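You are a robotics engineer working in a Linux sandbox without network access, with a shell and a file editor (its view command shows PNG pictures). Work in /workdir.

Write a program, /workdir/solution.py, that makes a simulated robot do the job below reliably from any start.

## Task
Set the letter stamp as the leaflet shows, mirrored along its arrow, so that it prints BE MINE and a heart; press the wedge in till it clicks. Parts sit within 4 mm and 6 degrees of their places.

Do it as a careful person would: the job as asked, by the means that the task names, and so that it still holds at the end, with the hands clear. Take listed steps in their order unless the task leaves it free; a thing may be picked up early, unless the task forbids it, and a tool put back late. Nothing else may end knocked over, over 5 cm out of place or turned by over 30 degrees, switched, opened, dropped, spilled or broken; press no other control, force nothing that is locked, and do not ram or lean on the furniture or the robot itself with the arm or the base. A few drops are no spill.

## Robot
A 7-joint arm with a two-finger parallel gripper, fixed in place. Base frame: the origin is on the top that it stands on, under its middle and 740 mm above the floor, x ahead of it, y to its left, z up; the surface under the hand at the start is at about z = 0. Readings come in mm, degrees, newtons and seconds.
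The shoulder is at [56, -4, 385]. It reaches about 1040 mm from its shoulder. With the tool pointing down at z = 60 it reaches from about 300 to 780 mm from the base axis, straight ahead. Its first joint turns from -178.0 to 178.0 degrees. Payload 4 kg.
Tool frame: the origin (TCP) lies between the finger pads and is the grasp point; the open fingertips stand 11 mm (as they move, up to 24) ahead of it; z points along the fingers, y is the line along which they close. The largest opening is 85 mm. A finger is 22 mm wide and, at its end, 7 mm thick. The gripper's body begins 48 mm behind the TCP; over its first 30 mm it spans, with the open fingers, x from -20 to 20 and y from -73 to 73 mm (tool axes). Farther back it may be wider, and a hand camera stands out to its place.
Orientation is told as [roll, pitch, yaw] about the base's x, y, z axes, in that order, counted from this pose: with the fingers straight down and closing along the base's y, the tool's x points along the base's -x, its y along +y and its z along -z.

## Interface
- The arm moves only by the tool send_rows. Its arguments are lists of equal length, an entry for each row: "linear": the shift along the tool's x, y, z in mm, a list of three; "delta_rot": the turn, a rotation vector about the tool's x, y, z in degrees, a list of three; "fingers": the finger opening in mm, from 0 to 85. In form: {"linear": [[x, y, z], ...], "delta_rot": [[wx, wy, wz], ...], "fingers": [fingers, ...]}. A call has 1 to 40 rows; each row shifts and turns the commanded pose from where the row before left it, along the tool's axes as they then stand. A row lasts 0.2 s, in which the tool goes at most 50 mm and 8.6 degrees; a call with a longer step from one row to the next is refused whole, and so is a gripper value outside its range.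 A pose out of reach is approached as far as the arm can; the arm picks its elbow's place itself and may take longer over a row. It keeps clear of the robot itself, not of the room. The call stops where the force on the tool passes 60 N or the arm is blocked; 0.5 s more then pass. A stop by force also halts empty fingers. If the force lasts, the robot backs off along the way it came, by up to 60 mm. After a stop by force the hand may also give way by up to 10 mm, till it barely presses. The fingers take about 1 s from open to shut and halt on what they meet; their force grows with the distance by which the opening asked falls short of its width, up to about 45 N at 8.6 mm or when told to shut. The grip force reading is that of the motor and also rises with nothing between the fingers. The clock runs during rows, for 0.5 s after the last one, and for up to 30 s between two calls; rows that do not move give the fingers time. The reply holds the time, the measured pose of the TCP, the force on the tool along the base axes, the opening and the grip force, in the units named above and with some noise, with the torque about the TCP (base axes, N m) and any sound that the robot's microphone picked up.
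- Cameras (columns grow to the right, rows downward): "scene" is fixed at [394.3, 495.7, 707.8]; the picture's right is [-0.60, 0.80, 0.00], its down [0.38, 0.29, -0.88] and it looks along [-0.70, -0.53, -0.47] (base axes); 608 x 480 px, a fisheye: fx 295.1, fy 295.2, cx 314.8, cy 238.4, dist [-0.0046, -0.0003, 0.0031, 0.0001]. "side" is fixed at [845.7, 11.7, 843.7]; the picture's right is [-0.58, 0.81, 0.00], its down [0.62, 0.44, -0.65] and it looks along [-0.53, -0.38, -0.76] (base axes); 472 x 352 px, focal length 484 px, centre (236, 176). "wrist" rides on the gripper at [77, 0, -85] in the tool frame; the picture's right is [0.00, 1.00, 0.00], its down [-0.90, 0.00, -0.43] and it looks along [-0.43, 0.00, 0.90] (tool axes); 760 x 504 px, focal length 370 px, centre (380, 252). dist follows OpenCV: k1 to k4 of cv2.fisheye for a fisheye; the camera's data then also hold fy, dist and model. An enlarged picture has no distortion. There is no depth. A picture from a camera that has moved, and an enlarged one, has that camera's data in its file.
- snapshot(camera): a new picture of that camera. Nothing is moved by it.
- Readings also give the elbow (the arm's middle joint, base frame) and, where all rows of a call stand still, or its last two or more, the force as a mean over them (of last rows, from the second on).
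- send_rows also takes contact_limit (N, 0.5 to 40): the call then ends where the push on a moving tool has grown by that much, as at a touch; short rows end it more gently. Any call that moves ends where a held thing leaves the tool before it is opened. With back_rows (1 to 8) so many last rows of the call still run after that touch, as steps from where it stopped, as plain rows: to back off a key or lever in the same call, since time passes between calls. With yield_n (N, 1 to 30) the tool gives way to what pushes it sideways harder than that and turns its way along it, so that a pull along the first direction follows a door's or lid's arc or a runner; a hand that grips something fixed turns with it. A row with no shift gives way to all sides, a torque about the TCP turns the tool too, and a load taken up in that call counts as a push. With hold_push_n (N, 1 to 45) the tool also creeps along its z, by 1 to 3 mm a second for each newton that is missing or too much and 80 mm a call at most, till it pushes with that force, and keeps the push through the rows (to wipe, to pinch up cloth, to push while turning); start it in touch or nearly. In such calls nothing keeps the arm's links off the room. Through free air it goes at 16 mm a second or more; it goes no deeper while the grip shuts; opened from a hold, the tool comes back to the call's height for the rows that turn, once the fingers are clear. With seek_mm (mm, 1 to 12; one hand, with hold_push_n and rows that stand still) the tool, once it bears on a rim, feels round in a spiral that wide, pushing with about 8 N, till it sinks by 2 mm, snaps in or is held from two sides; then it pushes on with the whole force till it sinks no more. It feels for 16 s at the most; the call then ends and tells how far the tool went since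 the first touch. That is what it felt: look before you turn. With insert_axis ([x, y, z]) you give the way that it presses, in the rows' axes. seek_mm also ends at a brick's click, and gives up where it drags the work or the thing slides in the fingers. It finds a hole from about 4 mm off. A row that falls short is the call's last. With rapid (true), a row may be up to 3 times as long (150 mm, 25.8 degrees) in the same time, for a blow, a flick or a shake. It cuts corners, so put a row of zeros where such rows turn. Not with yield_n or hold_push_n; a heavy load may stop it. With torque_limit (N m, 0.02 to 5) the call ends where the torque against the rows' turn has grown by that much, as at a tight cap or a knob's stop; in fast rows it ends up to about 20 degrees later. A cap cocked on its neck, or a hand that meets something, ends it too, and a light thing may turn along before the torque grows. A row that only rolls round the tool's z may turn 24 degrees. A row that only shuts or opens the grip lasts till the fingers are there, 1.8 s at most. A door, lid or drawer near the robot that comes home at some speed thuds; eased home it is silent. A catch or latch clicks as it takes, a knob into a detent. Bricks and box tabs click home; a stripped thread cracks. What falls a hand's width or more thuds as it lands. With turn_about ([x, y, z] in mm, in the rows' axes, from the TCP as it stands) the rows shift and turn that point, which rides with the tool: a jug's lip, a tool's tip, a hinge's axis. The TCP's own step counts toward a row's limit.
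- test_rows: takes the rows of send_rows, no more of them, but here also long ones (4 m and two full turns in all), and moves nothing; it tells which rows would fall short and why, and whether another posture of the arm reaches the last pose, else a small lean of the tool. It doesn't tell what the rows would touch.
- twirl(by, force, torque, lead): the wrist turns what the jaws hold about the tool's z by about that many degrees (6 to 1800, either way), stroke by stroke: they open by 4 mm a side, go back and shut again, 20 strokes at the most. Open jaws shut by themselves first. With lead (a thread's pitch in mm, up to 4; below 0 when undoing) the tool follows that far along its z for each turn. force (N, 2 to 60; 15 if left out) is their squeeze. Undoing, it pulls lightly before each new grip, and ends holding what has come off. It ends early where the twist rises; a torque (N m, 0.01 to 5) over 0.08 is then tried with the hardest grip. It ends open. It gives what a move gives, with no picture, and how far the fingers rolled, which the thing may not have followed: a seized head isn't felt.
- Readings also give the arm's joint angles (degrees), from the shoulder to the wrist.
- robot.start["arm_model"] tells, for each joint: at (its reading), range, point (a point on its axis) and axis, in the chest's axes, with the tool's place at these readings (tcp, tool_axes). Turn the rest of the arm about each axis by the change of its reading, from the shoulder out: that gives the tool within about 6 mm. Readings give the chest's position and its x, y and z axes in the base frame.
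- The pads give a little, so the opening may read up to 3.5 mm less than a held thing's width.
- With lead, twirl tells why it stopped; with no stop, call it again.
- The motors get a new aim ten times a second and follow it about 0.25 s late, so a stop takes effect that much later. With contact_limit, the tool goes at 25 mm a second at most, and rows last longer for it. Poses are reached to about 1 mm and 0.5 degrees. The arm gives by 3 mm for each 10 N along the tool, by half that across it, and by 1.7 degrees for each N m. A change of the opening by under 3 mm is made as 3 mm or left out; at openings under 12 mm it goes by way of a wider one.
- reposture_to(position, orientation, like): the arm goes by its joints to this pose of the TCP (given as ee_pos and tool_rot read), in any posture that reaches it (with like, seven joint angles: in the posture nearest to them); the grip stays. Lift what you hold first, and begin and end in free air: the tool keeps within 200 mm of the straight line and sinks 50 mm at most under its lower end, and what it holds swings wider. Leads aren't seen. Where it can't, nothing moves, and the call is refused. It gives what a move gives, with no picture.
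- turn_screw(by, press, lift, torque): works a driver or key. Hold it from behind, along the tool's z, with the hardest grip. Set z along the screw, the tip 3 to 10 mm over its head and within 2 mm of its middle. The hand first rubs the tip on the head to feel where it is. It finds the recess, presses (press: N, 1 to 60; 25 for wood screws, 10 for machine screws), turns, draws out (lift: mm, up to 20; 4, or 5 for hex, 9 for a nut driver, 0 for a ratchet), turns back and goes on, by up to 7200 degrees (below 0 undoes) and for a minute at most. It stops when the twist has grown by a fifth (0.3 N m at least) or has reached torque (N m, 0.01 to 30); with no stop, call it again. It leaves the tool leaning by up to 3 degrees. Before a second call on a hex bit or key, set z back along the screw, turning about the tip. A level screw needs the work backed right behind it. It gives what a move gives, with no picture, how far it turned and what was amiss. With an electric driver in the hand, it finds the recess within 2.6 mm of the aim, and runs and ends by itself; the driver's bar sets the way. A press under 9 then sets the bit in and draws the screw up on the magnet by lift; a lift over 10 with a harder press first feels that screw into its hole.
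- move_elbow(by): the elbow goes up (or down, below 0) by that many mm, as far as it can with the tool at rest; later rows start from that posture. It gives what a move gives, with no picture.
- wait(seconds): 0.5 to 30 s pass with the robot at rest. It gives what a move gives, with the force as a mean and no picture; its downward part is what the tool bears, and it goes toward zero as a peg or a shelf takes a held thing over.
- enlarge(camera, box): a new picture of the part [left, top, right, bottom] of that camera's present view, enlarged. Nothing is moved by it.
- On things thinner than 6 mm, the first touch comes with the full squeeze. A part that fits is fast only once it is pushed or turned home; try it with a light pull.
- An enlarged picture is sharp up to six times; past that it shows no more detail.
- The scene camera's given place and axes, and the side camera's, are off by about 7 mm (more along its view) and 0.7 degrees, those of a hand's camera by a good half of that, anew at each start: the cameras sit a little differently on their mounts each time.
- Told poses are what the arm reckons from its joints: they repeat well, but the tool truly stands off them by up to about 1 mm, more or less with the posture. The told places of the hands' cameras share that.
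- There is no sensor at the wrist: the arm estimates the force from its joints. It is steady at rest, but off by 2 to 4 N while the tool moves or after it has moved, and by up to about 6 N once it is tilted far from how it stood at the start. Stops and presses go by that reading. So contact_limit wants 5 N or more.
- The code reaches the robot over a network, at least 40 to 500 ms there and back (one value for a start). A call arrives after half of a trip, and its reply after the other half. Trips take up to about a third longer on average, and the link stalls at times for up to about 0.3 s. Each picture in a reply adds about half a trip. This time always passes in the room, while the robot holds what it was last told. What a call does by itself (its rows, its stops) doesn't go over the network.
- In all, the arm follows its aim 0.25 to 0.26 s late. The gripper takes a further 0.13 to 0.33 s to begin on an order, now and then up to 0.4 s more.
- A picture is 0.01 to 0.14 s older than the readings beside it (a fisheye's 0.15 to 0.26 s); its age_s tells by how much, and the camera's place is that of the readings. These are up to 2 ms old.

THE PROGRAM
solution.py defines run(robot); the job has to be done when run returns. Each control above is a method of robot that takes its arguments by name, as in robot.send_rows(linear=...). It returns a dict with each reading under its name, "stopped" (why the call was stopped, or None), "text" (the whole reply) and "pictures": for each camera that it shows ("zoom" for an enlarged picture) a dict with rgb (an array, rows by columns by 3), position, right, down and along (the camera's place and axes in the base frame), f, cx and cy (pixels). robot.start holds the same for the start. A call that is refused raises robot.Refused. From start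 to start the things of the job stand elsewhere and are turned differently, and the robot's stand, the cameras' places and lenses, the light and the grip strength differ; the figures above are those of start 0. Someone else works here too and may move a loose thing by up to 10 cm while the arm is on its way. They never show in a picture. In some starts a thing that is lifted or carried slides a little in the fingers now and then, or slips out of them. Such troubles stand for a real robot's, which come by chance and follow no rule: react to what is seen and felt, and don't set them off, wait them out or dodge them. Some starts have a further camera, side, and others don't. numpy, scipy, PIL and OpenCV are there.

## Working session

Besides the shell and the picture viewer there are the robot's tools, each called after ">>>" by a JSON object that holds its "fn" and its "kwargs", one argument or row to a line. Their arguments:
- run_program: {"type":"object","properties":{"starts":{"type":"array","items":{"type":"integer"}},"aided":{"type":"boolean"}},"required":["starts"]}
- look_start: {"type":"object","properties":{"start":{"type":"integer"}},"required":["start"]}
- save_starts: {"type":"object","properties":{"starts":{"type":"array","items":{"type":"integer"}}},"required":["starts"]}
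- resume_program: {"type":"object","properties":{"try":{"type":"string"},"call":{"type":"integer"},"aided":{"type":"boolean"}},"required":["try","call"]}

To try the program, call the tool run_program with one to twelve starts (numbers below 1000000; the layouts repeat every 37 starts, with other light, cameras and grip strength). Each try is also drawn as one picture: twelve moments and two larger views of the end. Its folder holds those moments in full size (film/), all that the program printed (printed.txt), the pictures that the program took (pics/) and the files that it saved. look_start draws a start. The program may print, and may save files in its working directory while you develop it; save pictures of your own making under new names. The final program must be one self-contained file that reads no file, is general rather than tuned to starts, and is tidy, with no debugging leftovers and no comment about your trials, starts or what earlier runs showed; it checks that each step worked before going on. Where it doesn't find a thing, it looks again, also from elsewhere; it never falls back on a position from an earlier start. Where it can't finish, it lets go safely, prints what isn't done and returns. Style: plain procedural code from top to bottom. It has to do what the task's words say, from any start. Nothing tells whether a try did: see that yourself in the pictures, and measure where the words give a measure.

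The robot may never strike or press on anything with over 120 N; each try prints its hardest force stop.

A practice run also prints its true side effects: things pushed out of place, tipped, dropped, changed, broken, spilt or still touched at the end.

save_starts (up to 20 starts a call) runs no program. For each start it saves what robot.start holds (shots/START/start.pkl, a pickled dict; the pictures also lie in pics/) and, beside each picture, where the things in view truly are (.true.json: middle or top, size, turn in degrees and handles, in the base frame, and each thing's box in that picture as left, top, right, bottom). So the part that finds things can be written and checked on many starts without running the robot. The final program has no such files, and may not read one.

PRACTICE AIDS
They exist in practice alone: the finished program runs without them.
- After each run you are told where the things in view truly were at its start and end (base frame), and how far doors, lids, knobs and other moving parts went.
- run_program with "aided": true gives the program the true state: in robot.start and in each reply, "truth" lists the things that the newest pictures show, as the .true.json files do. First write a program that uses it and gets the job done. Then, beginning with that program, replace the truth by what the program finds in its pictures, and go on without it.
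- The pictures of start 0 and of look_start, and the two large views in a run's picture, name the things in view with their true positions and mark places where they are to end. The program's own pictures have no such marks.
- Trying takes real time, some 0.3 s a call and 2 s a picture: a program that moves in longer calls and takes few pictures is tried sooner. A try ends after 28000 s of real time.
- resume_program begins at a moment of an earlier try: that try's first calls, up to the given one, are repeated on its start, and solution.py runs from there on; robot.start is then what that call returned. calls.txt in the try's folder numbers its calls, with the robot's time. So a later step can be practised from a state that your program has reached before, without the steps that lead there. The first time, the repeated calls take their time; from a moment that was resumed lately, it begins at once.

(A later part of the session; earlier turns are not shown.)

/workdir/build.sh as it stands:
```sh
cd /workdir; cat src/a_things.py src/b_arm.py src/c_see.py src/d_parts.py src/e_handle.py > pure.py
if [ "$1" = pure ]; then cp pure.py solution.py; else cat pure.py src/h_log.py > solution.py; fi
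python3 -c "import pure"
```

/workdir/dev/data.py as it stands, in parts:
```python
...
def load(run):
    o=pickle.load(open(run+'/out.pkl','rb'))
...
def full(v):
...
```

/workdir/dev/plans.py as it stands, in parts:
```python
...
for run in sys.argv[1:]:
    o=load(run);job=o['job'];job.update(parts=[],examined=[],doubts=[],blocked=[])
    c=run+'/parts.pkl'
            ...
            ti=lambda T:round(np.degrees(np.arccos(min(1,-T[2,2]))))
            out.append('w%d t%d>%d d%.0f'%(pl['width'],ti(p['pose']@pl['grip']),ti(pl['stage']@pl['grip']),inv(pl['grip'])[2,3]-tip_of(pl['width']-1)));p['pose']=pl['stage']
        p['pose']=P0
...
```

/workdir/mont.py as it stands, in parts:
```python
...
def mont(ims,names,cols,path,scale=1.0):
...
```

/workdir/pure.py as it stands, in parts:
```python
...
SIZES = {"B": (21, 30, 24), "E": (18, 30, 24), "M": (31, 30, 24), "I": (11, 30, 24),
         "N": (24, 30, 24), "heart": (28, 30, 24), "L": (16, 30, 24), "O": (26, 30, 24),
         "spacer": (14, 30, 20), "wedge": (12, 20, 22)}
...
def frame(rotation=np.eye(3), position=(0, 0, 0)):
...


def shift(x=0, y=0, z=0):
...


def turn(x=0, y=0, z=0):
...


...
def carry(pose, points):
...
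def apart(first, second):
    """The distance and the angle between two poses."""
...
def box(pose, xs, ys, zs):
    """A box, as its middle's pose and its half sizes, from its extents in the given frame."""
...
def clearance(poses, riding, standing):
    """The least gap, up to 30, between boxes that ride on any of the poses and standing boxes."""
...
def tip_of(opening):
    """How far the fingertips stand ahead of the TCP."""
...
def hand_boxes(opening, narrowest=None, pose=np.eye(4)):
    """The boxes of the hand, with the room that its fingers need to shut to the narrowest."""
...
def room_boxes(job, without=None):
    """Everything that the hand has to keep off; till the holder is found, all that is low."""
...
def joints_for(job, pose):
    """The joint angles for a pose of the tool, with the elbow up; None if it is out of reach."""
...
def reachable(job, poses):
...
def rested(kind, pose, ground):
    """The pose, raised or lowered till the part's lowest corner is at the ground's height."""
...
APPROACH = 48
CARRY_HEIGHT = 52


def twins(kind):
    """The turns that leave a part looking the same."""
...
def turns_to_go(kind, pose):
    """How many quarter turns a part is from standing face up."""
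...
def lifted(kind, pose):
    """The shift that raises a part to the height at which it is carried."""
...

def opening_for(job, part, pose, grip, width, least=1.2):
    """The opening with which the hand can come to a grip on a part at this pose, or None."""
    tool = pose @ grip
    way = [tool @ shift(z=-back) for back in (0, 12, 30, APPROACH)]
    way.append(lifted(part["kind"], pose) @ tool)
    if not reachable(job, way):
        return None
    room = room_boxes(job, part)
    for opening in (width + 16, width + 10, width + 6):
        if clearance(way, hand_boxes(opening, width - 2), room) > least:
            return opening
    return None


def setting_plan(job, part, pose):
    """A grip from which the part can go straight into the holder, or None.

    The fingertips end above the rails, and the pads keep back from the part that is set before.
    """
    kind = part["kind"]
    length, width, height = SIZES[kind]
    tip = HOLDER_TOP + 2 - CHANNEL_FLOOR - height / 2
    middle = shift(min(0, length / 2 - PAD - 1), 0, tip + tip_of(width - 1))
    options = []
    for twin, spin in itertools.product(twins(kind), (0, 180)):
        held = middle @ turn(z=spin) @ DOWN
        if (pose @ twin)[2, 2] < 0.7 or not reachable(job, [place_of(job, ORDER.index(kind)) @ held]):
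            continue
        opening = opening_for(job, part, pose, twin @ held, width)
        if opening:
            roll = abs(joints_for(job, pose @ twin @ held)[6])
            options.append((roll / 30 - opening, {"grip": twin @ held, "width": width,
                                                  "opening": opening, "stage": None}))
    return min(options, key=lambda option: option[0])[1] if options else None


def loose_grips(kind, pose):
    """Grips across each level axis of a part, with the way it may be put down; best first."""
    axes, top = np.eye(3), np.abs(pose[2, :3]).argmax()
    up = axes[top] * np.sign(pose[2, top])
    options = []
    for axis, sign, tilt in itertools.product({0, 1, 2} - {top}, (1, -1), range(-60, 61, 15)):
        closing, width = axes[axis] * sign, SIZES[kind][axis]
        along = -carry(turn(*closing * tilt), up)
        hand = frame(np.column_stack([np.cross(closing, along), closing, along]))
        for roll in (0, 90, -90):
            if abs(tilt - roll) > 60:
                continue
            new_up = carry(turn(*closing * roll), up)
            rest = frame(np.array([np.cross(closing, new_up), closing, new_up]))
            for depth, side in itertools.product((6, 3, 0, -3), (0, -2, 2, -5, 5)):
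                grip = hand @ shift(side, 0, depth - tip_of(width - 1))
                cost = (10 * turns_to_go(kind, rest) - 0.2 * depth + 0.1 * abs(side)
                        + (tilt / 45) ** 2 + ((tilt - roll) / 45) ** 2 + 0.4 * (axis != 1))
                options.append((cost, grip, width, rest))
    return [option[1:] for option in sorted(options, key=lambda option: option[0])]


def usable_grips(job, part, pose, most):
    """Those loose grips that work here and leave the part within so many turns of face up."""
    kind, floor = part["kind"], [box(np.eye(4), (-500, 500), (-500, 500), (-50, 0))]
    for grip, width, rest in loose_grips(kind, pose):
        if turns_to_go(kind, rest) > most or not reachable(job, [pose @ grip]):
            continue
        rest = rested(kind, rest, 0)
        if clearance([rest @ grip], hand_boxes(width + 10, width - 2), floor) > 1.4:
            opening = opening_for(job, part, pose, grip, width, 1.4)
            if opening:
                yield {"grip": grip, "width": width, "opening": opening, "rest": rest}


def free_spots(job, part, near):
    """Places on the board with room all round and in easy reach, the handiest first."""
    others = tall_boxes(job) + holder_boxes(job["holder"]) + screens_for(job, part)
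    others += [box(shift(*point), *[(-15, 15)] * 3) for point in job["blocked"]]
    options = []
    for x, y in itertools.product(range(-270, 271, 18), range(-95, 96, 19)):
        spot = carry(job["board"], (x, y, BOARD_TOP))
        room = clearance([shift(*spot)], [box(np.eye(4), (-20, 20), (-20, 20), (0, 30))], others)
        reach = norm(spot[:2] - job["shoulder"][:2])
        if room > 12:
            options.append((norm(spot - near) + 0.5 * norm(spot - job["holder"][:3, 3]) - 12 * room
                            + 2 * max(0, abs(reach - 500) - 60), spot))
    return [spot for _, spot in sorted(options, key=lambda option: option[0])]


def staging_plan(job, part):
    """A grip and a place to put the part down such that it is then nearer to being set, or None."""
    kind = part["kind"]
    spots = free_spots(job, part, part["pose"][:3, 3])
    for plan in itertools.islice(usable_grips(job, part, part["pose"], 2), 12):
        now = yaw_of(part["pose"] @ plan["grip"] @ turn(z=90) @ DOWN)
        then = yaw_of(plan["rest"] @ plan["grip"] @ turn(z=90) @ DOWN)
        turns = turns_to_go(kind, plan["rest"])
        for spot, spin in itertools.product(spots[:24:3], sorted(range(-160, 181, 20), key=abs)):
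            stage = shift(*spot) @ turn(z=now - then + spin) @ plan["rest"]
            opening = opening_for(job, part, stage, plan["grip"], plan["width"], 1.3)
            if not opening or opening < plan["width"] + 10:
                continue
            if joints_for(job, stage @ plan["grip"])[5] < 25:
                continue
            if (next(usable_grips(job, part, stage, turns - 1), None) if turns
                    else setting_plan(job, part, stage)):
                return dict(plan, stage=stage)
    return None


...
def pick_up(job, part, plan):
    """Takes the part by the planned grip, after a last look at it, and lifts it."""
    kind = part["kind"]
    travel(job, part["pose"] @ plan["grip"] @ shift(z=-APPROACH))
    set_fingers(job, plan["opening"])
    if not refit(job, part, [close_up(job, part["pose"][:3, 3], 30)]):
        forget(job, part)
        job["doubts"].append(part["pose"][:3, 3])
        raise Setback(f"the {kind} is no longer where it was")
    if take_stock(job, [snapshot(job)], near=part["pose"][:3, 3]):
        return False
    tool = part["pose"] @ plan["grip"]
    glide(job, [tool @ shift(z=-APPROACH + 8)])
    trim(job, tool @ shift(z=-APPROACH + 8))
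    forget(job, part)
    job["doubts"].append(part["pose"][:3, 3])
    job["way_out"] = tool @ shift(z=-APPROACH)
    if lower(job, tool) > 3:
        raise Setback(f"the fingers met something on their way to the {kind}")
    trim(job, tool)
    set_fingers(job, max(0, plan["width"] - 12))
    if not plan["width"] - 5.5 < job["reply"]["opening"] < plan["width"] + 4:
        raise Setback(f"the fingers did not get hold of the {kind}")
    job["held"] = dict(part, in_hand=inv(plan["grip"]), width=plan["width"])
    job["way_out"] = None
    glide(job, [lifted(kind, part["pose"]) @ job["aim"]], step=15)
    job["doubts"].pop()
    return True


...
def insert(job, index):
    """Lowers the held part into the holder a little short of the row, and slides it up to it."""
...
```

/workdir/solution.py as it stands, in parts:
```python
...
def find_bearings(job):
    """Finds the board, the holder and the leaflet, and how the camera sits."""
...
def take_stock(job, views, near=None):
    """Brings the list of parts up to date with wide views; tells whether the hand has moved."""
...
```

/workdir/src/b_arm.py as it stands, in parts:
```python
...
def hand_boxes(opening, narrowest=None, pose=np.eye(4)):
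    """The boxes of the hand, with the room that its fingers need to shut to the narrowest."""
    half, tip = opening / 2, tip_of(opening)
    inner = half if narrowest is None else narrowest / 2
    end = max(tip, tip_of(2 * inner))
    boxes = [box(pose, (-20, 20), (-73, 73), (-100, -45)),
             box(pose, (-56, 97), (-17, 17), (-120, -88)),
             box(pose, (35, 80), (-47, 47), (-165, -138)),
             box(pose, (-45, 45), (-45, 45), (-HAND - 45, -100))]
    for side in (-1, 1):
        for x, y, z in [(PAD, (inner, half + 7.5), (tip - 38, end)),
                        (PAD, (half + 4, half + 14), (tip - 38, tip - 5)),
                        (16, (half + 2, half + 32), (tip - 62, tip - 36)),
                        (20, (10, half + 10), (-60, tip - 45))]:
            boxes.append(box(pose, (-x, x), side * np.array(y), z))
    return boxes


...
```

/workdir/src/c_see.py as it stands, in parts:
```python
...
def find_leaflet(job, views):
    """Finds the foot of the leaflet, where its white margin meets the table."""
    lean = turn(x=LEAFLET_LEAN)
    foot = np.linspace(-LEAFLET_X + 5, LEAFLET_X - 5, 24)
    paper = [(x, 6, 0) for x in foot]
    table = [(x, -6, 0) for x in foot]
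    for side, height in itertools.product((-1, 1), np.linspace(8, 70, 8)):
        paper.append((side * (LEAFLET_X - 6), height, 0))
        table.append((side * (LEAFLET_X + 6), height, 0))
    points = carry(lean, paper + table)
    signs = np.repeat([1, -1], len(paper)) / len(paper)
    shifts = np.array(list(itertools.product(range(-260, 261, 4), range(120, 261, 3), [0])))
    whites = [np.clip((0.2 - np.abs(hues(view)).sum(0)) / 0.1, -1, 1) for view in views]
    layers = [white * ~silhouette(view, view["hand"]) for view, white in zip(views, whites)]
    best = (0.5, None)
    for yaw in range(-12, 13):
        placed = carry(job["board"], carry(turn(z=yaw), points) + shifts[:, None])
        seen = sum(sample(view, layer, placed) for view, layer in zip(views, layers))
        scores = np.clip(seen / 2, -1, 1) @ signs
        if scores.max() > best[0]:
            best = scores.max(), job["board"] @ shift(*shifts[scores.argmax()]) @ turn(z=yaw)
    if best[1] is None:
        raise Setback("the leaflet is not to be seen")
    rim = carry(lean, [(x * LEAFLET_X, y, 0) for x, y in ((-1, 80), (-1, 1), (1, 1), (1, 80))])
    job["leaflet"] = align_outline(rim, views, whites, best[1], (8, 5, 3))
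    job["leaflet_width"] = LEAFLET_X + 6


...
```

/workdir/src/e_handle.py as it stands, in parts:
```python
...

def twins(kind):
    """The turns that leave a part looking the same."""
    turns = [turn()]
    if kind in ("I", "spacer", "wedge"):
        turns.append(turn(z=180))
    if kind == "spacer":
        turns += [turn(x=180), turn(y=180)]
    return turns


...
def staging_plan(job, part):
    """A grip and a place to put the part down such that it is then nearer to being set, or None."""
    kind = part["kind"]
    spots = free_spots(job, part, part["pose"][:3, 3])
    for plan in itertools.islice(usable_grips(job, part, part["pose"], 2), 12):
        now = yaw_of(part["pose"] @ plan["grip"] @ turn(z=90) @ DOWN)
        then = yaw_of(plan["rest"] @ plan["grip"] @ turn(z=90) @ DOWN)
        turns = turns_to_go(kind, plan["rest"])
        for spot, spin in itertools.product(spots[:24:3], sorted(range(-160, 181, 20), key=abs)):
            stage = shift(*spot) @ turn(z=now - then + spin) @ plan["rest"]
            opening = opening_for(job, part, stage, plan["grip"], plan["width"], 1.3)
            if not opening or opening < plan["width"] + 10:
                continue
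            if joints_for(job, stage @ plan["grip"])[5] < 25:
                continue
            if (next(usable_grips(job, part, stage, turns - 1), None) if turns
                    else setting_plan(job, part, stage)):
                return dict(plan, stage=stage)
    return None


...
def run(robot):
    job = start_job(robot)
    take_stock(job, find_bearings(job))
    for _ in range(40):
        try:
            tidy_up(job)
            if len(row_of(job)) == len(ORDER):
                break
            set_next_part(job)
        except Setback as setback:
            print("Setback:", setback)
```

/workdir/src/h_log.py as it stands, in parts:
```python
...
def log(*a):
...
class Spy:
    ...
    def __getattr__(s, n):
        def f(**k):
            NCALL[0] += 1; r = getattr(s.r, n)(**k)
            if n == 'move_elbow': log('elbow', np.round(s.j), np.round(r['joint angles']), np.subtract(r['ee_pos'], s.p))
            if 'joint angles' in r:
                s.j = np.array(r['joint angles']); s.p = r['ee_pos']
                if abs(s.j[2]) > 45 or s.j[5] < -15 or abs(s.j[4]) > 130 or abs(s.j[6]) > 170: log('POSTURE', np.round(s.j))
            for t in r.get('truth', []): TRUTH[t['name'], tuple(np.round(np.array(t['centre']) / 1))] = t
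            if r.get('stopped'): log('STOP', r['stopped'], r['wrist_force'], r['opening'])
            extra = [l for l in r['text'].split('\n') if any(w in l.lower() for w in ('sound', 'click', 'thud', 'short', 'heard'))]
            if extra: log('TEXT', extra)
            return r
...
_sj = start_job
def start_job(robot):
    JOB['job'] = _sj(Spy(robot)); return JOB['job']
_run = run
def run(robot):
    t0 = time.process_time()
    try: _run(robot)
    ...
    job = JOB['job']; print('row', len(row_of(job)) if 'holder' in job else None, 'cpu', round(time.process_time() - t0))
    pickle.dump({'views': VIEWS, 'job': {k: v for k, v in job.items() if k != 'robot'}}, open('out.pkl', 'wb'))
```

```bash
cd /workdir && python3 - <<'E'
p='src/e_handle.py';s=open(p).read()
old=s[s.index("def opening_for"):s.index("def setting_plan")]
new='''def opening_for(job, part, pose, grip, width, least=1.2):
    """The opening with which the hand can come to a grip on a part at this pose, or None."""
    tool = pose @ grip
    way = [tool @ shift(z=-back) for back in (0, 12, 30, APPROACH)]
    way.append(lifted(part["kind"], pose) @ tool)
    if not reachable(job, way):
        return None
    room = room_boxes(job, part)
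    span = np.abs(grip[:3, 1]) @ SIZES[part["kind"]]
    if clearance(way, hand_boxes(span + 6, width - 2), room) <= least:
        return None
    for opening in (span + 16, span + 10):
        if clearance(way, hand_boxes(opening, width - 2), room) > least:
            return opening
    return span + 6


'''
s=s.replace(old,new)
old=s[s.index("def loose_grips"):s.index("def free_spots")]
new='''def loose_grips(kind, pose):
    """Grips across each level axis of a part, with the way it may be put down; best first."""
    axes, top = np.eye(3), np.abs(pose[2, :3]).argmax()
    up = axes[top] * np.sign(pose[2, top])
    options = []
    for axis, sign, tilt in itertools.product({0, 1, 2} - {top}, (1, -1), range(-60, 61, 15)):
        closing, width = axes[axis] * sign, SIZES[kind][axis]
        along = -carry(turn(*closing * tilt), up)
        hand = frame(np.column_stack([np.cross(closing, along), closing, along]))
        for roll in (0, 90, -90):
            if abs(tilt - roll) > 60:
                continue
            new_up = carry(turn(*closing * roll), up)
            rest = frame(np.array([np.cross(closing, new_up), closing, new_up]))
            for depth, side in itertools.product((6, 3, 0, -3), (0, -2, 2, -5, 5, -8, 8)):
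                grip = hand @ shift(side, 0, depth - tip_of(width - 1))
                cost = (10 * turns_to_go(kind, rest) - 0.2 * depth + (side / 5) ** 2
                        + (tilt / 45) ** 2 + ((tilt - roll) / 45) ** 2 + 0.4 * (axis != 1))
                options.append((cost, grip, width, rest))
    return [option[1:] for option in sorted(options, key=lambda option: option[0])]


def usable_grips(job, part, pose, most, askew=np.eye(4)):
    """Those loose grips that work here and leave the part within so many turns of face up.

    The hand may come askew; the part then turns square to the fingers as they shut.
    """
    kind, floor = part["kind"], [box(np.eye(4), (-500, 500), (-500, 500), (-50, 0))]
    for grip, width, rest in loose_grips(kind, pose):
        approach = frame(pose[:3, :3].T) @ askew @ frame(pose[:3, :3]) @ grip
        if turns_to_go(kind, rest) > most or not reachable(job, [pose @ approach]):
            continue
        rest = rested(kind, rest, 0)
        if clearance([rest @ grip], hand_boxes(width + 10, width - 2), floor) > 1.4:
            opening = opening_for(job, part, pose, approach, width, 1.4)
            if opening:
                yield {"approach": approach, "grip": grip, "width": width, "opening": opening,
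                       "rest": rest}


'''
s=s.replace(old,new)
s=s.replace('''{"grip": twin @ held, "width": width,
                                                  "opening": opening, "stage": None}))''','''{"approach": twin @ held, "grip": twin @ held, "width": width,
                                                  "opening": opening, "stage": None}))''')
s=s.replace('''    for plan in itertools.islice(usable_grips(job, part, part["pose"], 2), 12):
''','''    plans = (plan for angles in ASKEW
             for plan in itertools.islice(usable_grips(job, part, part["pose"], 2, turn(*angles)), 12))
    for plan in plans:
''')
s=s.replace("CARRY_HEIGHT = 52\n","""CARRY_HEIGHT = 52
ASKEW = sorted(itertools.product((0, -12, 12), (0, -12, 12), (0, -12, 12, -24, 24)),
               key=lambda angles: norm(np.multiply(angles, (1.5, 1.5, 1))))
""")
s=s.replace('''part["pose"] @ plan["grip"] @ shift(z=-APPROACH))''','''part["pose"] @ plan["approach"] @ shift(z=-APPROACH))''')
s=s.replace('''    tool = part["pose"] @ plan["grip"]\n''','''    tool = part["pose"] @ plan["approach"]\n''')
open(p,'w').write(s)
p='dev/plans.py';s=open(p).read()
s=s.replace("""out.append('w%d t%d>%d d%.0f'%(pl['width'],ti(p['pose']@pl['grip']),ti(pl['stage']@pl['grip']),inv(pl['grip'])[2,3]-tip_of(pl['width']-1)))""","""out.append('w%d t%d>%d d%.0f s%.0f a%.0f'%(pl['width'],ti(p['pose']@pl['approach']),ti(pl['stage']@pl['grip']),tip_of(pl['width']-1)-inv(pl['grip'])[2,3],inv(pl['grip'])[0,3],apart(pl['grip'],pl['approach'])[1]))""")
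open(p,'w').write(s)
E
sh build.sh; python3 dev/plans.py runs/011_start3; cat > dev/last.py <<'E'
import sys,time,pickle;sys.path.insert(0,'.')
from pure import *
np.set_printoptions(precision=1,suppress=True,linewidth=200)
o=pickle.load(open(sys.argv[1]+'/out.pkl','rb'))
job=pickle.loads(o['views'][int(sys.argv[3])]['state']);job['reply']=o['views'][int(sys.argv[3])]['reply']
for p in job['parts']:
    if p['kind']!=sys.argv[2]:continue
    print((inv(job['board'])@p['pose'])[:3])
    out=[];t=time.time()
    for i in range(4):
        if setting_plan(job,p,p['pose']): out.append('set');break
        pl=staging_plan(job,p)
        if not pl: out.append('FAIL');break
        ti=lambda T:round(np.degrees(np.arccos(min(1,-T[2,2]))))
        out.append('w%d t%d>%d d%.0f s%.0f a%.0f'%(pl['width'],ti(p['pose']@pl['approach']),ti(pl['stage']@pl['grip']),tip_of(pl['width']-1)-inv(pl['grip'])[2,3],inv(pl['grip'])[0,3],apart(pl['grip'],pl['approach'])[1]));p['pose']=pl['stage']
    print(out,time.time()-t)
E
python3 dev/last.py runs/013_start15 wedge 45
```

```text
start3 wedge ['w22 t45>45 d-3 s-5 a0', 'w20 t45>45 d-3 s-2 a0', 'set'] 1.2s
start3 E ['w30 t45>45 d0 s2 a0', 'set'] 0.1s
start3 N ['w24 t15>15 d6 s-0 a0', 'set'] 0.1s
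start3 B ['FAIL'] 18.0s
start3 heart ['w30 t15>15 d6 s0 a0', 'set'] 0.1s
[[   0.     0.6   -0.8 -334.7]
 [   0.     0.8    0.6 -129.7]
 [   1.    -0.     0.     6. ]]
['w20 t0>0 d0 s-8 a12', 'w20 t30>60 d-3 s0 a0', 'set'] 1.9717354774475098
```

```bash
cd /workdir && cat > dev/why.py <<'E'
import sys,time,pickle;sys.path.insert(0,'.')
from pure import *
from dev.data import *
np.set_printoptions(precision=1,suppress=True,linewidth=200)
run='runs/011_start3'
o=load(run);job=o['job'];job.update(parts=pickle.load(open(run+'/parts.pkl','rb')),examined=[],doubts=[],blocked=[])
part=[p for p in job['parts'] if p['kind']=='B'][0];pose=part['pose']
room=room_boxes(job,part);seen=set();R=[]
G=loose_grips('B',part['pose'])
for a in ASKEW:
  for grip,width,rest in G:
    t=pose@frame(pose[:3, :3].T) @ turn(*a) @ frame(pose[:3, :3]) @ grip
    k=tuple(np.round(t[:3,:3].ravel(),2))
    if k in seen or not reachable(job,[t]): continue
    seen.add(k)
    c=[clearance([t,shift(z=42)@t],hand_boxes(width+12,width-2),[b]) for b in room[:6]]
    R.append((min(c),np.argmin(c),a,width,t[:3,2],joints_for(job,t).round()))
for r in sorted(R,key=lambda r:-r[0])[:8]:print(r)
print([ (p['kind'],carry(inv(job['leaflet']),p['pose'][:3,3])) for p in job['parts']])
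from mont import mont
V=[full(v) for v in o['views'] if isinstance(v['tag'],dict) and 'b block' in v['tag']['name']][:2]+[full(v) for v in o['views'] if v['tag']=='overview' or v['tag'] is None][1:3]
mont([v['rgb'] for v in V],range(len(V)),2,'pics/a.png',0.7)
E
python3 dev/why.py
```

```text
(np.float64(-1.8274143782329304), np.int64(3), (-12, 12, 24), 30, array([ 0.7, -0.6, -0.5]), array([32., 97.,  0., 23., 71., 62., 88.]))
(np.float64(-1.8274143782329304), np.int64(3), (-12, 12, 24), 30, array([ 0.7, -0.6, -0.5]), array([ 32.,  97.,   0.,  23.,  71.,  62., -92.]))
(np.float64(-5.219801805046444), np.int64(3), (-12, -12, 24), 24, array([ 0.4,  0.1, -0.9]), array([12., 81.,  0., 35.,  1., 42., 48.]))
(np.float64(-5.219801805046444), np.int64(3), (-12, -12, 24), 24, array([ 0.4,  0.1, -0.9]), array([  12.,   81.,    0.,   35.,    1.,   42., -132.]))
(np.float64(-5.895358775090237), np.int64(3), (12, -12, 0), 30, array([ 0.5, -0.4, -0.7]), array([26., 89.,  0., 28., 52., 54., 62.]))
(np.float64(-5.895358775090237), np.int64(3), (12, -12, 0), 30, array([ 0.5, -0.4, -0.7]), array([  26.,   89.,    0.,   28.,   52.,   54., -118.]))
(np.float64(-7.073769965562519), np.int64(3), (-12, -12, -24), 24, array([ 0.4, -0.2, -0.9]), array([ 19.,  84.,   0.,  29.,  24.,  49., 160.]))
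(np.float64(-7.3720452642591034), np.int64(3), (0, -12, 12), 30, array([ 0.7, -0.6, -0.4]), array([ 32., 101.,   0.,  23.,  80.,  64.,  53.]))
[('M', array([ 80.2, -39.9,  20. ])), ('E', array([-174.8, -177.1,   20. ])), ('wedge', array([ -19.5, -322.8,    6. ])), ('E', array([  27.3, -335.5,    9. ])), ('N', array([-284.9, -162.4,   20. ])), ('B', array([-244.9,    5.4,   10.5])), ('spacer', array([ 319.9, -116.8,   18. ])), ('heart', array([ 316. , -255.5,   20. ]))]
```

View /workdir/pics/a.png

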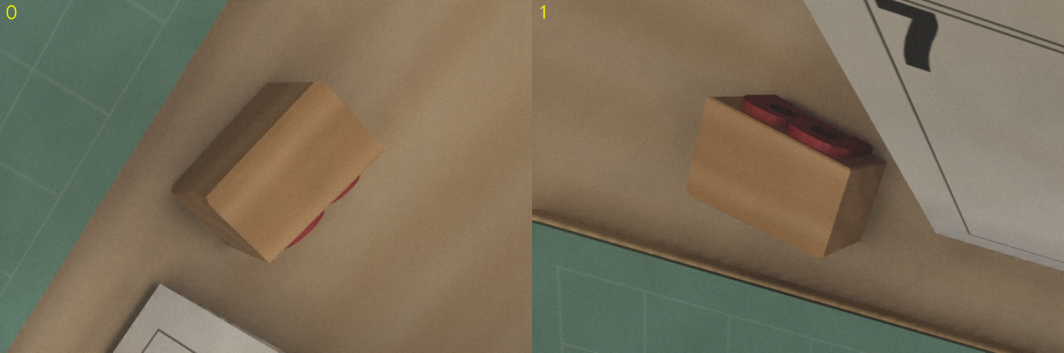

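```bash
cd /workdir && python3 - <<'E'
p='src/e_handle.py';s=open(p).read()
old=s[s.index("def loose_grips"):s.index("def free_spots")]
new='''def loose_grips(kind, pose, skew, cant):
    """Grips across each level axis of a part, with the way it may be put down; best first.

    The line between the fingers is off that axis by the skew, and off the level by the cant.
    """
    axes, top = np.eye(3), np.abs(pose[2, :3]).argmax()
    up = axes[top] * np.sign(pose[2, top])
    options = []
    for axis, sign, tilt in itertools.product({0, 1, 2} - {top}, (1, -1), range(-60, 61, 15)):
        closing, width = axes[axis] * sign, SIZES[kind][axis]
        along = -carry(turn(*closing * tilt), up)
        hand = frame(np.column_stack([np.cross(closing, along), closing, along]))
        hand = turn(*up * skew) @ turn(*np.cross(closing, up) * cant) @ hand
        hand = shift(*-up * width / 2 * np.radians(abs(cant))) @ hand
        for roll in (0, 90, -90):
            if abs(tilt - roll) > 60:
                continue
            new_up = carry(turn(*closing * roll), up)
            rest = frame(np.array([np.cross(closing, new_up), closing, new_up]))
            for depth, side in itertools.product((6, 3, 0, -3, -6), (0, -2, 2, -5, 5, -8, 8)):
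                if SIZES[kind][top] / 2 + depth < 3:
                    continue
                grip = hand @ shift(side, 0, depth - tip_of(width - 1))
                cost = (10 * turns_to_go(kind, rest) - 0.2 * depth + (side / 5) ** 2 + 2 * (depth < -3)
                        + (tilt / 45) ** 2 + ((tilt - roll) / 45) ** 2 + 0.4 * (axis != 1))
                options.append((cost, grip, width, rest))
    return [option[1:] for option in sorted(options, key=lambda option: option[0])]


def usable_grips(job, part, pose, most, skew=0, cant=0):
    """Those loose grips that work here and leave the part within so many turns of face up."""
    kind, floor = part["kind"], [box(np.eye(4), (-500, 500), (-500, 500), (-50, 0))]
    for grip, width, rest in loose_grips(kind, pose, skew, cant):
        if turns_to_go(kind, rest) > most or not reachable(job, [pose @ grip]):
            continue
        rest = rested(kind, rest, 0)
        opening = opening_for(job, part, pose, grip, width, 1.4)
        if opening and clearance([rest @ grip], hand_boxes(width + 10, width - 2), floor) > 1.4:
            yield {"grip": grip, "width": width, "opening": opening, "rest": rest}


'''
s=s.replace(old,new)
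s=s.replace('''{"approach": twin @ held, "grip"''','''{"grip"''').replace('plan["approach"]','plan["grip"]')
s=s.replace('''    plans = (plan for angles in ASKEW
             for plan in itertools.islice(usable_grips(job, part, part["pose"], 2, turn(*angles)), 12))
''','''    plans = (plan for skew, cant in ASKEW
             for plan in itertools.islice(usable_grips(job, part, part["pose"], 2, skew, cant), 12))
''')
old=s[s.index("ASKEW = "):s.index("\n\ndef twins")]
s=s.replace(old,"ASKEW = sorted(itertools.product((0, -10, 10, -22, 22), (0, -9, 9, -18, 18)), key=norm)\n")
s=s.replace("""            if not opening or opening < plan["width"] + 10:
                continue
            if joints_for(job, stage @ plan["grip"])[5] < 25:
""","""            if not opening or opening < plan["width"] + 10:
                continue
            if joints_for(job, stage @ plan["grip"])[5] < 22:
""")
open(p,'w').write(s)
p='src/b_arm.py';s=open(p).read()
s=s.replace("""    boxes = [box(pose, (-20, 20), (-73, 73), (-100, -45)),""","""    boxes = [box(pose, (-20, 20), (-64 - opening / 9, 64 + opening / 9), (-100, -45)),""")
open(p,'w').write(s)
for p in 'dev/plans.py','dev/last.py':
    s=open(p).read().replace("apart(pl['grip'],pl['approach'])[1]","np.degrees(np.arccos(min(1,abs(pl['grip'][:3,1]).max())))").replace("pl['approach']","pl['grip']");open(p,'w').write(s)
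E
sh build.sh; python3 dev/plans.py runs/011_start3;python3 dev/last.py runs/013_start15 wedge 45
```

```text
start3 wedge ['w22 t45>45 d-3 s-5 a0', 'w20 t45>45 d-3 s-2 a0', 'set'] 1.5s
start3 E ['w30 t45>45 d0 s2 a0', 'set'] 0.1s
start3 N ['w24 t15>15 d6 s-0 a0', 'set'] 0.1s
start3 B ['FAIL'] 14.1s
start3 heart ['w30 t15>15 d6 s0 a0', 'set'] 0.1s
[[   0.     0.6   -0.8 -334.7]
 [   0.     0.8    0.6 -129.7]
 [   1.    -0.     0.     6. ]]
['w20 t9>9 d-1 s2 a9', 'w20 t30>60 d-3 s0 a0', 'set'] 1.3277573585510254
```

```bash
cd /workdir && cat > dev/why.py <<'E'
import sys,time,pickle;sys.path.insert(0,'.')
from pure import *
from dev.data import *
np.set_printoptions(precision=1,suppress=True,linewidth=200)
run='runs/011_start3'
o=load(run);job=o['job'];job.update(parts=pickle.load(open(run+'/parts.pkl','rb')),examined=[],doubts=[],blocked=[])
part=[p for p in job['parts'] if p['kind']=='B'][0];pose=part['pose']
room=room_boxes(job,part);seen=set();R=[]
for a in ASKEW:
  for grip,width,rest in loose_grips('B',pose,*a):
    t=pose@grip
    if not reachable(job,[t]): continue
    span = np.abs(grip[:3, 1]) @ SIZES['B']
    hb=hand_boxes(span+6,width-2)
    c=clearance([t],hb,room)
    R.append((c,a,width,t,hb))
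R.sort(key=lambda r:-r[0]);n=0
for c,a,width,t,hb in R:
    if (a,width) in seen: continue
    seen.add((a,width));n+=1
    C=np.array([[clearance([t],[h],[b]) for b in room[:8]] for h in hb]);i=np.unravel_index(C.argmin(),C.shape)
    print('%.1f'%c,a,width,t[:3,2],joints_for(job,t).round(),'hand',i[0],'room',i[1])
    if n>8:break
E
python3 dev/why.py; grep -h -o '"name": "letter stamp leaflet"[^}]*' shots/3/pics/*.true.json | head -1; python3 -c "
import pickle,numpy as np
from pure import *
o=pickle.load(open('runs/011_start3/out.pkl','rb'));print(o['job']['leaflet'].round(1),o['job']['shoulder'])"
```

```text
-0.8 (0, 18) 24 [ 0.4 -0.1 -0.9] [17. 84.  0. 27. 16. 50. 11.] hand 5 room 7
-1.0 (10, -9) 30 [ 0.4 -0.3 -0.9] [ 22.  84.   0.  32.  33.  49. -89.] hand 8 room 3
-1.0 (10, 9) 30 [ 0.4 -0.3 -0.9] [22. 84.  0. 32. 33. 49. 91.] hand 4 room 3
-1.1 (22, 0) 30 [ 0.4 -0.3 -0.9] [ 22.  85.   0.  27.  31.  54. 109.] hand 4 room 3
-1.8 (-22, 18) 30 [ 0.3  0.1 -1. ] [12. 84.  0. 24.  0. 54. 90.] hand 4 room 7
-1.8 (22, 9) 30 [ 0.7 -0.6 -0.5] [  31.   93.    0.   31.   73.   59. -104.] hand 8 room 3
-1.8 (-10, 18) 30 [ 0.3  0.1 -1. ] [ 11.  84.   0.  23.  -5.  55. 105.] hand 4 room 7
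-2.0 (0, -18) 30 [ 0.4 -0.  -0.9] [ 16.  80.   0.  37.  13.  42. -82.] hand 8 room 3
-2.0 (0, 18) 30 [ 0.4 -0.  -0.9] [16. 80.  0. 37. 13. 42. 98.] hand 4 room 3
"name": "letter stamp leaflet", "centre": [760.0, -70.0, 133.0], "size": [420.0, 193.0, 265.0], "yaw": -135.0, "tilt": 0, "foot_top_z": [0.0, 265.0], "box": [400, 229, 539, 360]
[[ -0.7   0.7  -0.  689.1]
 [ -0.7  -0.7  -0.   -4.2]
 [ -0.   -0.    1.   -0. ]
 [  0.    0.    0.    1. ]] [ 5.990e+01 -1.200e-02  3.846e+02]
```

```bash
cd /workdir && sed -i 's/job\["leaflet_width"\] = LEAFLET_X + 6/job["leaflet_width"] = LEAFLET_X + 2/' src/c_see.py && sed -i "s/job.update(parts=\[\],/job.update(leaflet_width=212,parts=[],/" dev/plans.py && sed -i 's/for _ in range(40):/for _ in range(14):/' src/e_handle.py && sh build.sh; python3 dev/plans.py runs/011_start3
```

```text
start3 wedge ['w22 t45>45 d-3 s-5 a0', 'w20 t45>45 d-3 s-2 a0', 'set'] 1.4s
start3 E ['w30 t45>45 d0 s2 a0', 'set'] 0.1s
start3 N ['w24 t15>15 d6 s-0 a0', 'set'] 0.1s
start3 B ['w30 t60>60 d-5 s-3 a13', 'w30 t45>45 d0 s0 a0', 'set'] 4.0s
start3 heart ['w30 t15>15 d6 s0 a0', 'set'] 0.1s
```

>>> {"fn": "resume_program", "kwargs": {
  "try": "013_start15",
  "call": 336,
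  "aided": true
}}

```text
start 15: the program ran to its end; ended at 1682 s after 646 calls; force stops 0; side effects: none; picture: runs/014_start15/film.png
truly, at the start (base frame, mm): letter b block middle [707.0, 181.0, 20.0], turned -146.0 degrees; letter e block middle [339.0, -182.0, 20.0], turned 45.0 degrees; dark spacer block middle [292.0, -209.0, 18.0], turned -135.0 degrees; letter m block middle [627.0, 15.0, 20.0], turned 100.0 degrees; letter i block middle [503.0, 144.0, 20.0], turned -56.0 degrees; letter n block middle [561.0, 230.0, 20.0], turned -159.0 degrees; letter e block middle [383.0, -48.0, 20.0], turned -178.0 degrees; heart block middle [324.0, 35.0, 20.0], turned 46.0 degrees; yellow wedge middle [639.0, 363.0, 6.0], turned -169.0 degrees; stamp holder middle [492.0, 32.0, 17.0], turned -135.0 degrees; green project board middle [494.0, 34.0, 4.0], turned -135.0 degrees
truly, at the end (base frame, mm): letter b block middle [437.0, -23.0, 26.0], turned -136.0 degrees; letter e block middle [521.0, 60.0, 26.0], turned -135.0 degrees; dark spacer block middle [462.0, 2.0, 24.0], turned -135.0 degrees; letter m block middle [478.0, 18.0, 26.0], turned -135.0 degrees; letter i block middle [493.0, 34.0, 26.0], turned 45.0 degrees; letter n block middle [505.0, 46.0, 26.0], turned -135.0 degrees; letter e block middle [451.0, -9.0, 26.0], turned -135.0 degrees; heart block middle [537.0, 77.0, 26.0], turned -135.0 degrees; yellow wedge middle [639.0, 363.0, 6.0], turned -169.0 degrees; letter o block middle [681.0, 80.0, 20.0], turned -145.0 degrees; stamp holder middle [492.0, 32.0, 17.0], turned -135.0 degrees; green project board middle [494.0, 34.0, 4.0], turned -135.0 degrees
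Setback: the spacer is not to be found
Setback: the arm fell short of its aim
Setback: the spacer is not to be found
Setback: the spacer is not to be found
Setback: the arm fell short of its aim
Setback: the spacer is not to be found
Setback: the spacer is not to be found
Setback: the arm fell short of its aim
Setback: the spacer is not to be found
Setback: the spacer is not to be found
Setback: the arm fell short of its aim
Setback: the spacer is not to be found
Setback: the spacer is not to be found
Setback: the arm fell short of its aim
row 2 cpu 77
```

```bash
cd /workdir; grep -v -e elbow -e fit_holder runs/014_start15/log.txt | head -44 | cut -c1-200 | grep -v '> exam'; grep -n -B2 -A2 '! ' runs/014_start15/log.txt | head -12 | cut -c1-200; sed -n 336,340p runs/014_start15/calls.txt
```

```text
 567.8 #8  > overview 
 633.0 #42  strange_spots [[-3.1 -3.1 15. ] | [-49.1  -3.1  15. ] | [26.9 -3.1 15. ]]
 643.9 #47   recognise [M@[-15.1  -0.4  26.3] y180.0 t1.8 f0.45 c1181 m1.95 | N@[-7.6 -0.3 25.9] y-179.7 t0.1 f0.45 c1118 m1.87 | B@[-6.2 -0.3 26.1] y0.0 t1.3 f0.47 c1088 m1.86]
 661.9 #54   recognise [N@[-18.9  -0.3  25.8] y-0.3 t0.9 f0.61 c1258 m2.15 | N@[-19.   -0.3  25.6] y-179.9 t1.6 f0.59 c1211 m2.08 | N@[-19.   -0.3  25.6] y-179.7 t1.8 f0.58 c1211 m2.07]
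 682.4 #63   recognise [heart@[-63.    0.3  25.6] y-0.3 t0.5 f0.62 c1605 m2.24 | heart@[-63.    0.3  25.6] y-0.3 t0.4 f0.62 c1602 m2.23 | heart@[-61.6  -0.2  26. ] y-92.2 t3.8 f0.32 c1282 m1.61]
 703.5 #73   recognise [O@[-166.9  100.    19.9] y170.0 t1.2 f0.71 c1498 m2.39 | O@[-166.9  100.1   19.9] y-10.0 t1.2 f0.71 c1496 m2.38 | O@[-166.9  100.1   19.9] y-10.0 t1.2 f0.71 c1496 m2.38]
 711.7 #78   recognise [M@[20.6 -0.1 26.2] y0.6 t0.2 f0.71 c1674 m2.31 | M@[20.5 -0.1 26.2] y-179.5 t0.1 f0.54 c1305 m1.79]
 717.3 #82   recognise [E@[59.8  0.1 26.7] y0.7 t4.1 f0.54 c1051 m1.69 | M@[71.8  3.3 26.6] y-0.4 t9.9 f0.27 c1204 m1.59 | B@[72.4 -0.8 27.7] y85.1 t10.5 f0.27 c1164 m1.55]
 728.2 #87   recognise [E@[59.1  0.3 26.2] y-0.5 t0.7 f0.69 c927 m1.80 | M@[71.9 -0.5 26.9] y2.3 t6.4 f0.29 c1216 m1.75 | M@[70.6  0.2 25.6] y179.3 t5.1 f0.32 c1137 m1.69]
 731.8 #89   refit True E@[58.6  0.6 26. ] y-0.6 t0.0 0.68
 736.4 #92   recognise [B@[78.5  0.5 26.4] y-0.3 t0.8 f0.74 c876 m2.34 | E@[79.6  0.2 26.3] y-1.1 t2.4 f0.54 c787 m1.97 | B@[82.9 -0.2 25. ] y3.0 t17.1 f0.44 c757 m1.82]
 750.3 #99   recognise [L@[243.1 -95.2  20.5] y11.9 t1.7 f0.78 c996 m2.36 | I@[245.6 -94.8  20.2] y12.0 t2.1 f0.58 c787 m1.82 | I@[245.6 -94.8  20.2] y-168.0 t2.1 f0.58 c769 m1.79]
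 776.3 #109   recognise [wedge@[-337.7 -129.1    6. ] y146.8 t91.6 f0.78 c350 m2.13 | wedge@[-337.6 -129.1    5.9] y-33.5 t91.8 f0.78 c350 m2.13 | I@[-338.1 -129.4    5.3] y-33.4 t92.5 f0.36 c378 m1.8
 776.3 #109  > overview 
 807.9 #127  strange_spots [[-41.    2.9  15. ] | [-1.1 -3.1 15. ]]
 813.1 #130   refit True N@[-18.7   0.1  26. ] y-0.4 t0.0 0.66
 813.1 #130   refit True heart@[-62.8   0.7  26. ] y-0.3 t0.0 0.70
 816.2 #132   recognise [E@[-39.9   0.6  26.3] y0.2 t1.0 f0.76 c228 m2.02 | E@[-40.1   0.6  26.4] y-0.2 t1.4 f0.78 c223 m2.01 | E@[-41.5   0.2  24.9] y177.9 t7.4 f0.45 c241 m1.78]
 819.7 #134   refit True N@[-18.9   0.1  26. ] y-0.5 t0.0 0.72
 819.7 #134   refit True M@[20.4  0.2 26. ] y0.5 t0.0 0.73
 819.7 #134  > overview 
 843.8 #149  strange_spots [[-1.1 -3.1 15. ]]
 848.1 #151   refit True N@[-18.7   0.3  26. ] y-0.5 t0.0 0.75
 848.1 #151   refit True M@[20.4  0.4 26. ] y0.5 t0.0 0.72
 848.1 #151  > overview 
 870.9 #165  strange_spots [[-1.1 -3.1 15. ]]
 875.2 #167   refit True N@[-18.7   0.2  26. ] y-0.3 t0.0 0.75
 875.2 #167   refit True M@[20.4  0.3 26. ] y0.5 t0.0 0.73
 875.2 #167  > overview 
 897.9 #181  strange_spots []
 897.9 #181  > overview 
 919.6 #193   ! overview the arm fell short of its aim
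90- 897.9 #181  > overview 
91- 915.1 #191   elbow [ -4.  21. -24. 106.  11.  55. -67.] [ -4.  21. -24. 106.  11.  55. -67.] [ 0.   0.  -0.1]
92: 919.6 #193   ! overview the arm fell short of its aim
93- 919.6 #193  > overview 
94- 922.7 #195   elbow [ -1.  56. -17.  42.  14.  83. -60.] [  3.  55.  -4.  43.   4.  82. -55.] [0.  0.3 0.1]
--
127-1083.7 #292   elbow [-38.  -2. -12. 134.  -0.  48. -16.] [-38.  -2. -12. 134.  -0.  48. -16.] [ 0.  -0.1  0. ]
128-1088.3 #295   elbow [ -7.  22. -28. 107.  12.  54. -68.] [  8.  19.  -7. 107.   3.  54. -59.] [ 0.  -0.2  0.2]
129:1093.5 #297   ! overview the arm fell short of its aim
130-1093.5 #297  > overview 
131-1109.6 #307   elbow [ -5.  21. -24. 106.  10.  55. -66.] [ -5.  21. -24. 106.  10.  55. -66.] [-0.1 -0.1  0.1]
--
336 549.0 s enlarge
337 551.5 s send_rows
338 551.8 s snapshot
339 556.7 s send_rows
340 561.1 s send_rows
```

```bash
cd /workdir && python3 - <<'E'
p='src/h_log.py';s=open(p).read()
s=s.replace("""def start_job(robot):
    JOB['job'] = _sj(Spy(robot)); return JOB['job']
""","""RESUME = None; STATES = {}
def start_job(robot):
    job = JOB['job'] = _sj(Spy(robot))
    if RESUME:
        import base64; old = pickle.loads(base64.b64decode(RESUME))
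        job.update({k: v for k, v in old.items() if k not in ('tool',)})
    return job
_tu = tidy_up
def tidy_up(job):
    STATES[NCALL[0]] = pickle.dumps({k: v for k, v in job.items() if k not in ('robot', 'reply')}); log('LOOP'); _tu(job)
_send = send
def send(job, poses, *a, **k):
    r = _send(job, poses, *a, **k)
    if r and 'fell short' in r: log('SHORT', np.round(apart(poses[-1], job['tool'])) if len(poses) else '', np.round(job['reply']['joint angles']), job['reply']['text'][:200].replace('\\n', ' '))
    return r
""")
s=s.replace("pickle.dump({'views': VIEWS,","pickle.dump({'states': STATES, 'views': VIEWS,")
s=s.replace("if n == 'move_elbow': log(","if n == 'move_elbow' and abs(r['joint angles'][2]) > 35: log(")
s=s.replace("log('STOP', r['stopped'],","log('STOP', r['stopped'][:52],")
open(p,'w').write(s)
p='src/e_handle.py';s=open(p).read()
s=s.replace("""    take_stock(job, find_bearings(job))
    for _ in range(14):
        try:
""","""    for _ in range(14):
        try:
            if "holder" not in job:
                take_stock(job, find_bearings(job))
""")
open(p,'w').write(s)
E
cat > dev/resume.py <<'E'
import sys,pickle,base64,os
run,call=sys.argv[1],int(sys.argv[2]);o=pickle.load(open('runs/'+run+'/out.pkl','rb'))
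if call in o.get('states',{}): st=o['states'][call]
else: st=[v for v in o['views'] if v['call']==call][0]['state']; print('view state',list(o.get('states',{})))
job=pickle.loads(st)
if len(sys.argv)>3: exec(sys.argv[3])
print([p['kind'] for p in job['parts']])
os.system('sh build.sh');open('solution.py','a').write('\nRESUME=%r\n'%base64.b64encode(pickle.dumps(job)))
E
python3 - <<'E'
import pickle
o=pickle.load(open('/workdir/runs/013_start15/out.pkl','rb'))
print([(v['call'],len(pickle.loads(v['state'])['parts'])) for v in o['views'][62:75]])
E
```

```text
[(250, 11), (251, 11), (260, 10), (261, 10), (271, 10), (277, 11), (278, 11), (292, 10), (293, 10), (303, 10), (311, 11), (312, 11), (325, 10)]
```

```bash
cd /workdir && python3 dev/resume.py 013_start15 336 "
from pure import *
job['parts'].append(dict(kind='heart',sure=True,pose=job['holder']@shift(-62.9,0.2,26)));job['doubts']=[];job['leaflet_width']=212"
```

```text
view state []
['O', 'L', 'wedge', 'B', 'E', 'spacer', 'M', 'I', 'N', 'E', 'heart']
```

>>> {"fn": "resume_program", "kwargs": {
  "try": "013_start15",
  "call": 336,
  "aided": true
}}

```text
start 15: the program ran to its end; ended at 1391 s after 504 calls; force stops 0; side effects: none; picture: runs/015_start15/film.png
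truly, at the start (base frame, mm): letter b block middle [707.0, 181.0, 20.0], turned -146.0 degrees; letter e block middle [339.0, -182.0, 20.0], turned 45.0 degrees; dark spacer block middle [292.0, -209.0, 18.0], turned -135.0 degrees; letter m block middle [627.0, 15.0, 20.0], turned 100.0 degrees; letter i block middle [503.0, 144.0, 20.0], turned -56.0 degrees; letter n block middle [561.0, 230.0, 20.0], turned -159.0 degrees; letter e block middle [383.0, -48.0, 20.0], turned -178.0 degrees; heart block middle [324.0, 35.0, 20.0], turned 46.0 degrees; yellow wedge middle [639.0, 363.0, 6.0], turned -169.0 degrees; stamp holder middle [492.0, 32.0, 17.0], turned -135.0 degrees; green project board middle [494.0, 34.0, 4.0], turned -135.0 degrees
truly, at the end (base frame, mm): letter b block middle [436.0, -24.0, 26.0], turned -135.0 degrees; letter e block middle [520.0, 60.0, 26.0], turned -135.0 degrees; dark spacer block middle [461.0, 1.0, 24.0], turned -135.0 degrees; letter m block middle [477.0, 18.0, 26.0], turned -135.0 degrees; letter i block middle [492.0, 33.0, 26.0], turned 45.0 degrees; letter n block middle [504.0, 45.0, 26.0], turned -135.0 degrees; letter e block middle [450.0, -10.0, 26.0], turned -135.0 degrees; heart block middle [537.0, 77.0, 26.0], turned -135.0 degrees; yellow wedge middle [551.0, 91.0, 26.0], turned -135.0 degrees; letter o block middle [681.0, 80.0, 20.0], turned -145.0 degrees; stamp holder middle [492.0, 32.0, 17.0], turned -135.0 degrees; green project board middle [494.0, 34.0, 4.0], turned -135.0 degrees
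touch [ -0.3   0.5 -26.3] allow a turn about the tool's z of: [260.0, -190.0]
chest position: [-0.0, -0.1, 384.7]
chest axes: [[1.0, 0.0, 0.0], [0.0, 1.0, 0.0], [0.0, 0.0, 1.0]]
stopped in row 3: the force on the tool changed by as much as was asked; the commanded pose now lies on the row's line, as far along as the tool got
press [ 5.   0.1 -0.5] time_s: 725.8
ee_pos: [556.2, 97.2, 49.0]
tool_rot: [0.4, 0.1, -135.2]
wrist_force: [5.1, 5.6, 3.2]
mean force: [5.16, 5.64, 3.15]
torque: [-0.17, -0.03, 0.06]
opening: 20.0
finger_force: 30.6
joint angles: [4.7, 55.4, -10.3, 94.3, 16.9, 31.5, 19.8]
elbow: [405.0, 23.1, 625.1]
joints allow a turn about the tool's z of: [260.0, -190.0]
chest position: [-0.0, -0.1, 384.7]
chest axes: [[1.0, 0.0, 0.0001], [0.0, 1.0, 0.0], [-0.0001, 0.0, 1.0]]
Setback: the arm fell short of its aim
Setback: the wedge is not to be found
Setback: the wedge is not to be found
Setback: the wedge is not to be found
Setback: the wedge is not to be found
Setback: the wedge is not to be found
Setback: the arm fell short of its aim
Setback: the wedge is not to be found
Setback: the wedge is not to be found
Setback: the wedge is not to be found
Setback: the wedge is not to be found
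row 8 cpu 38
```

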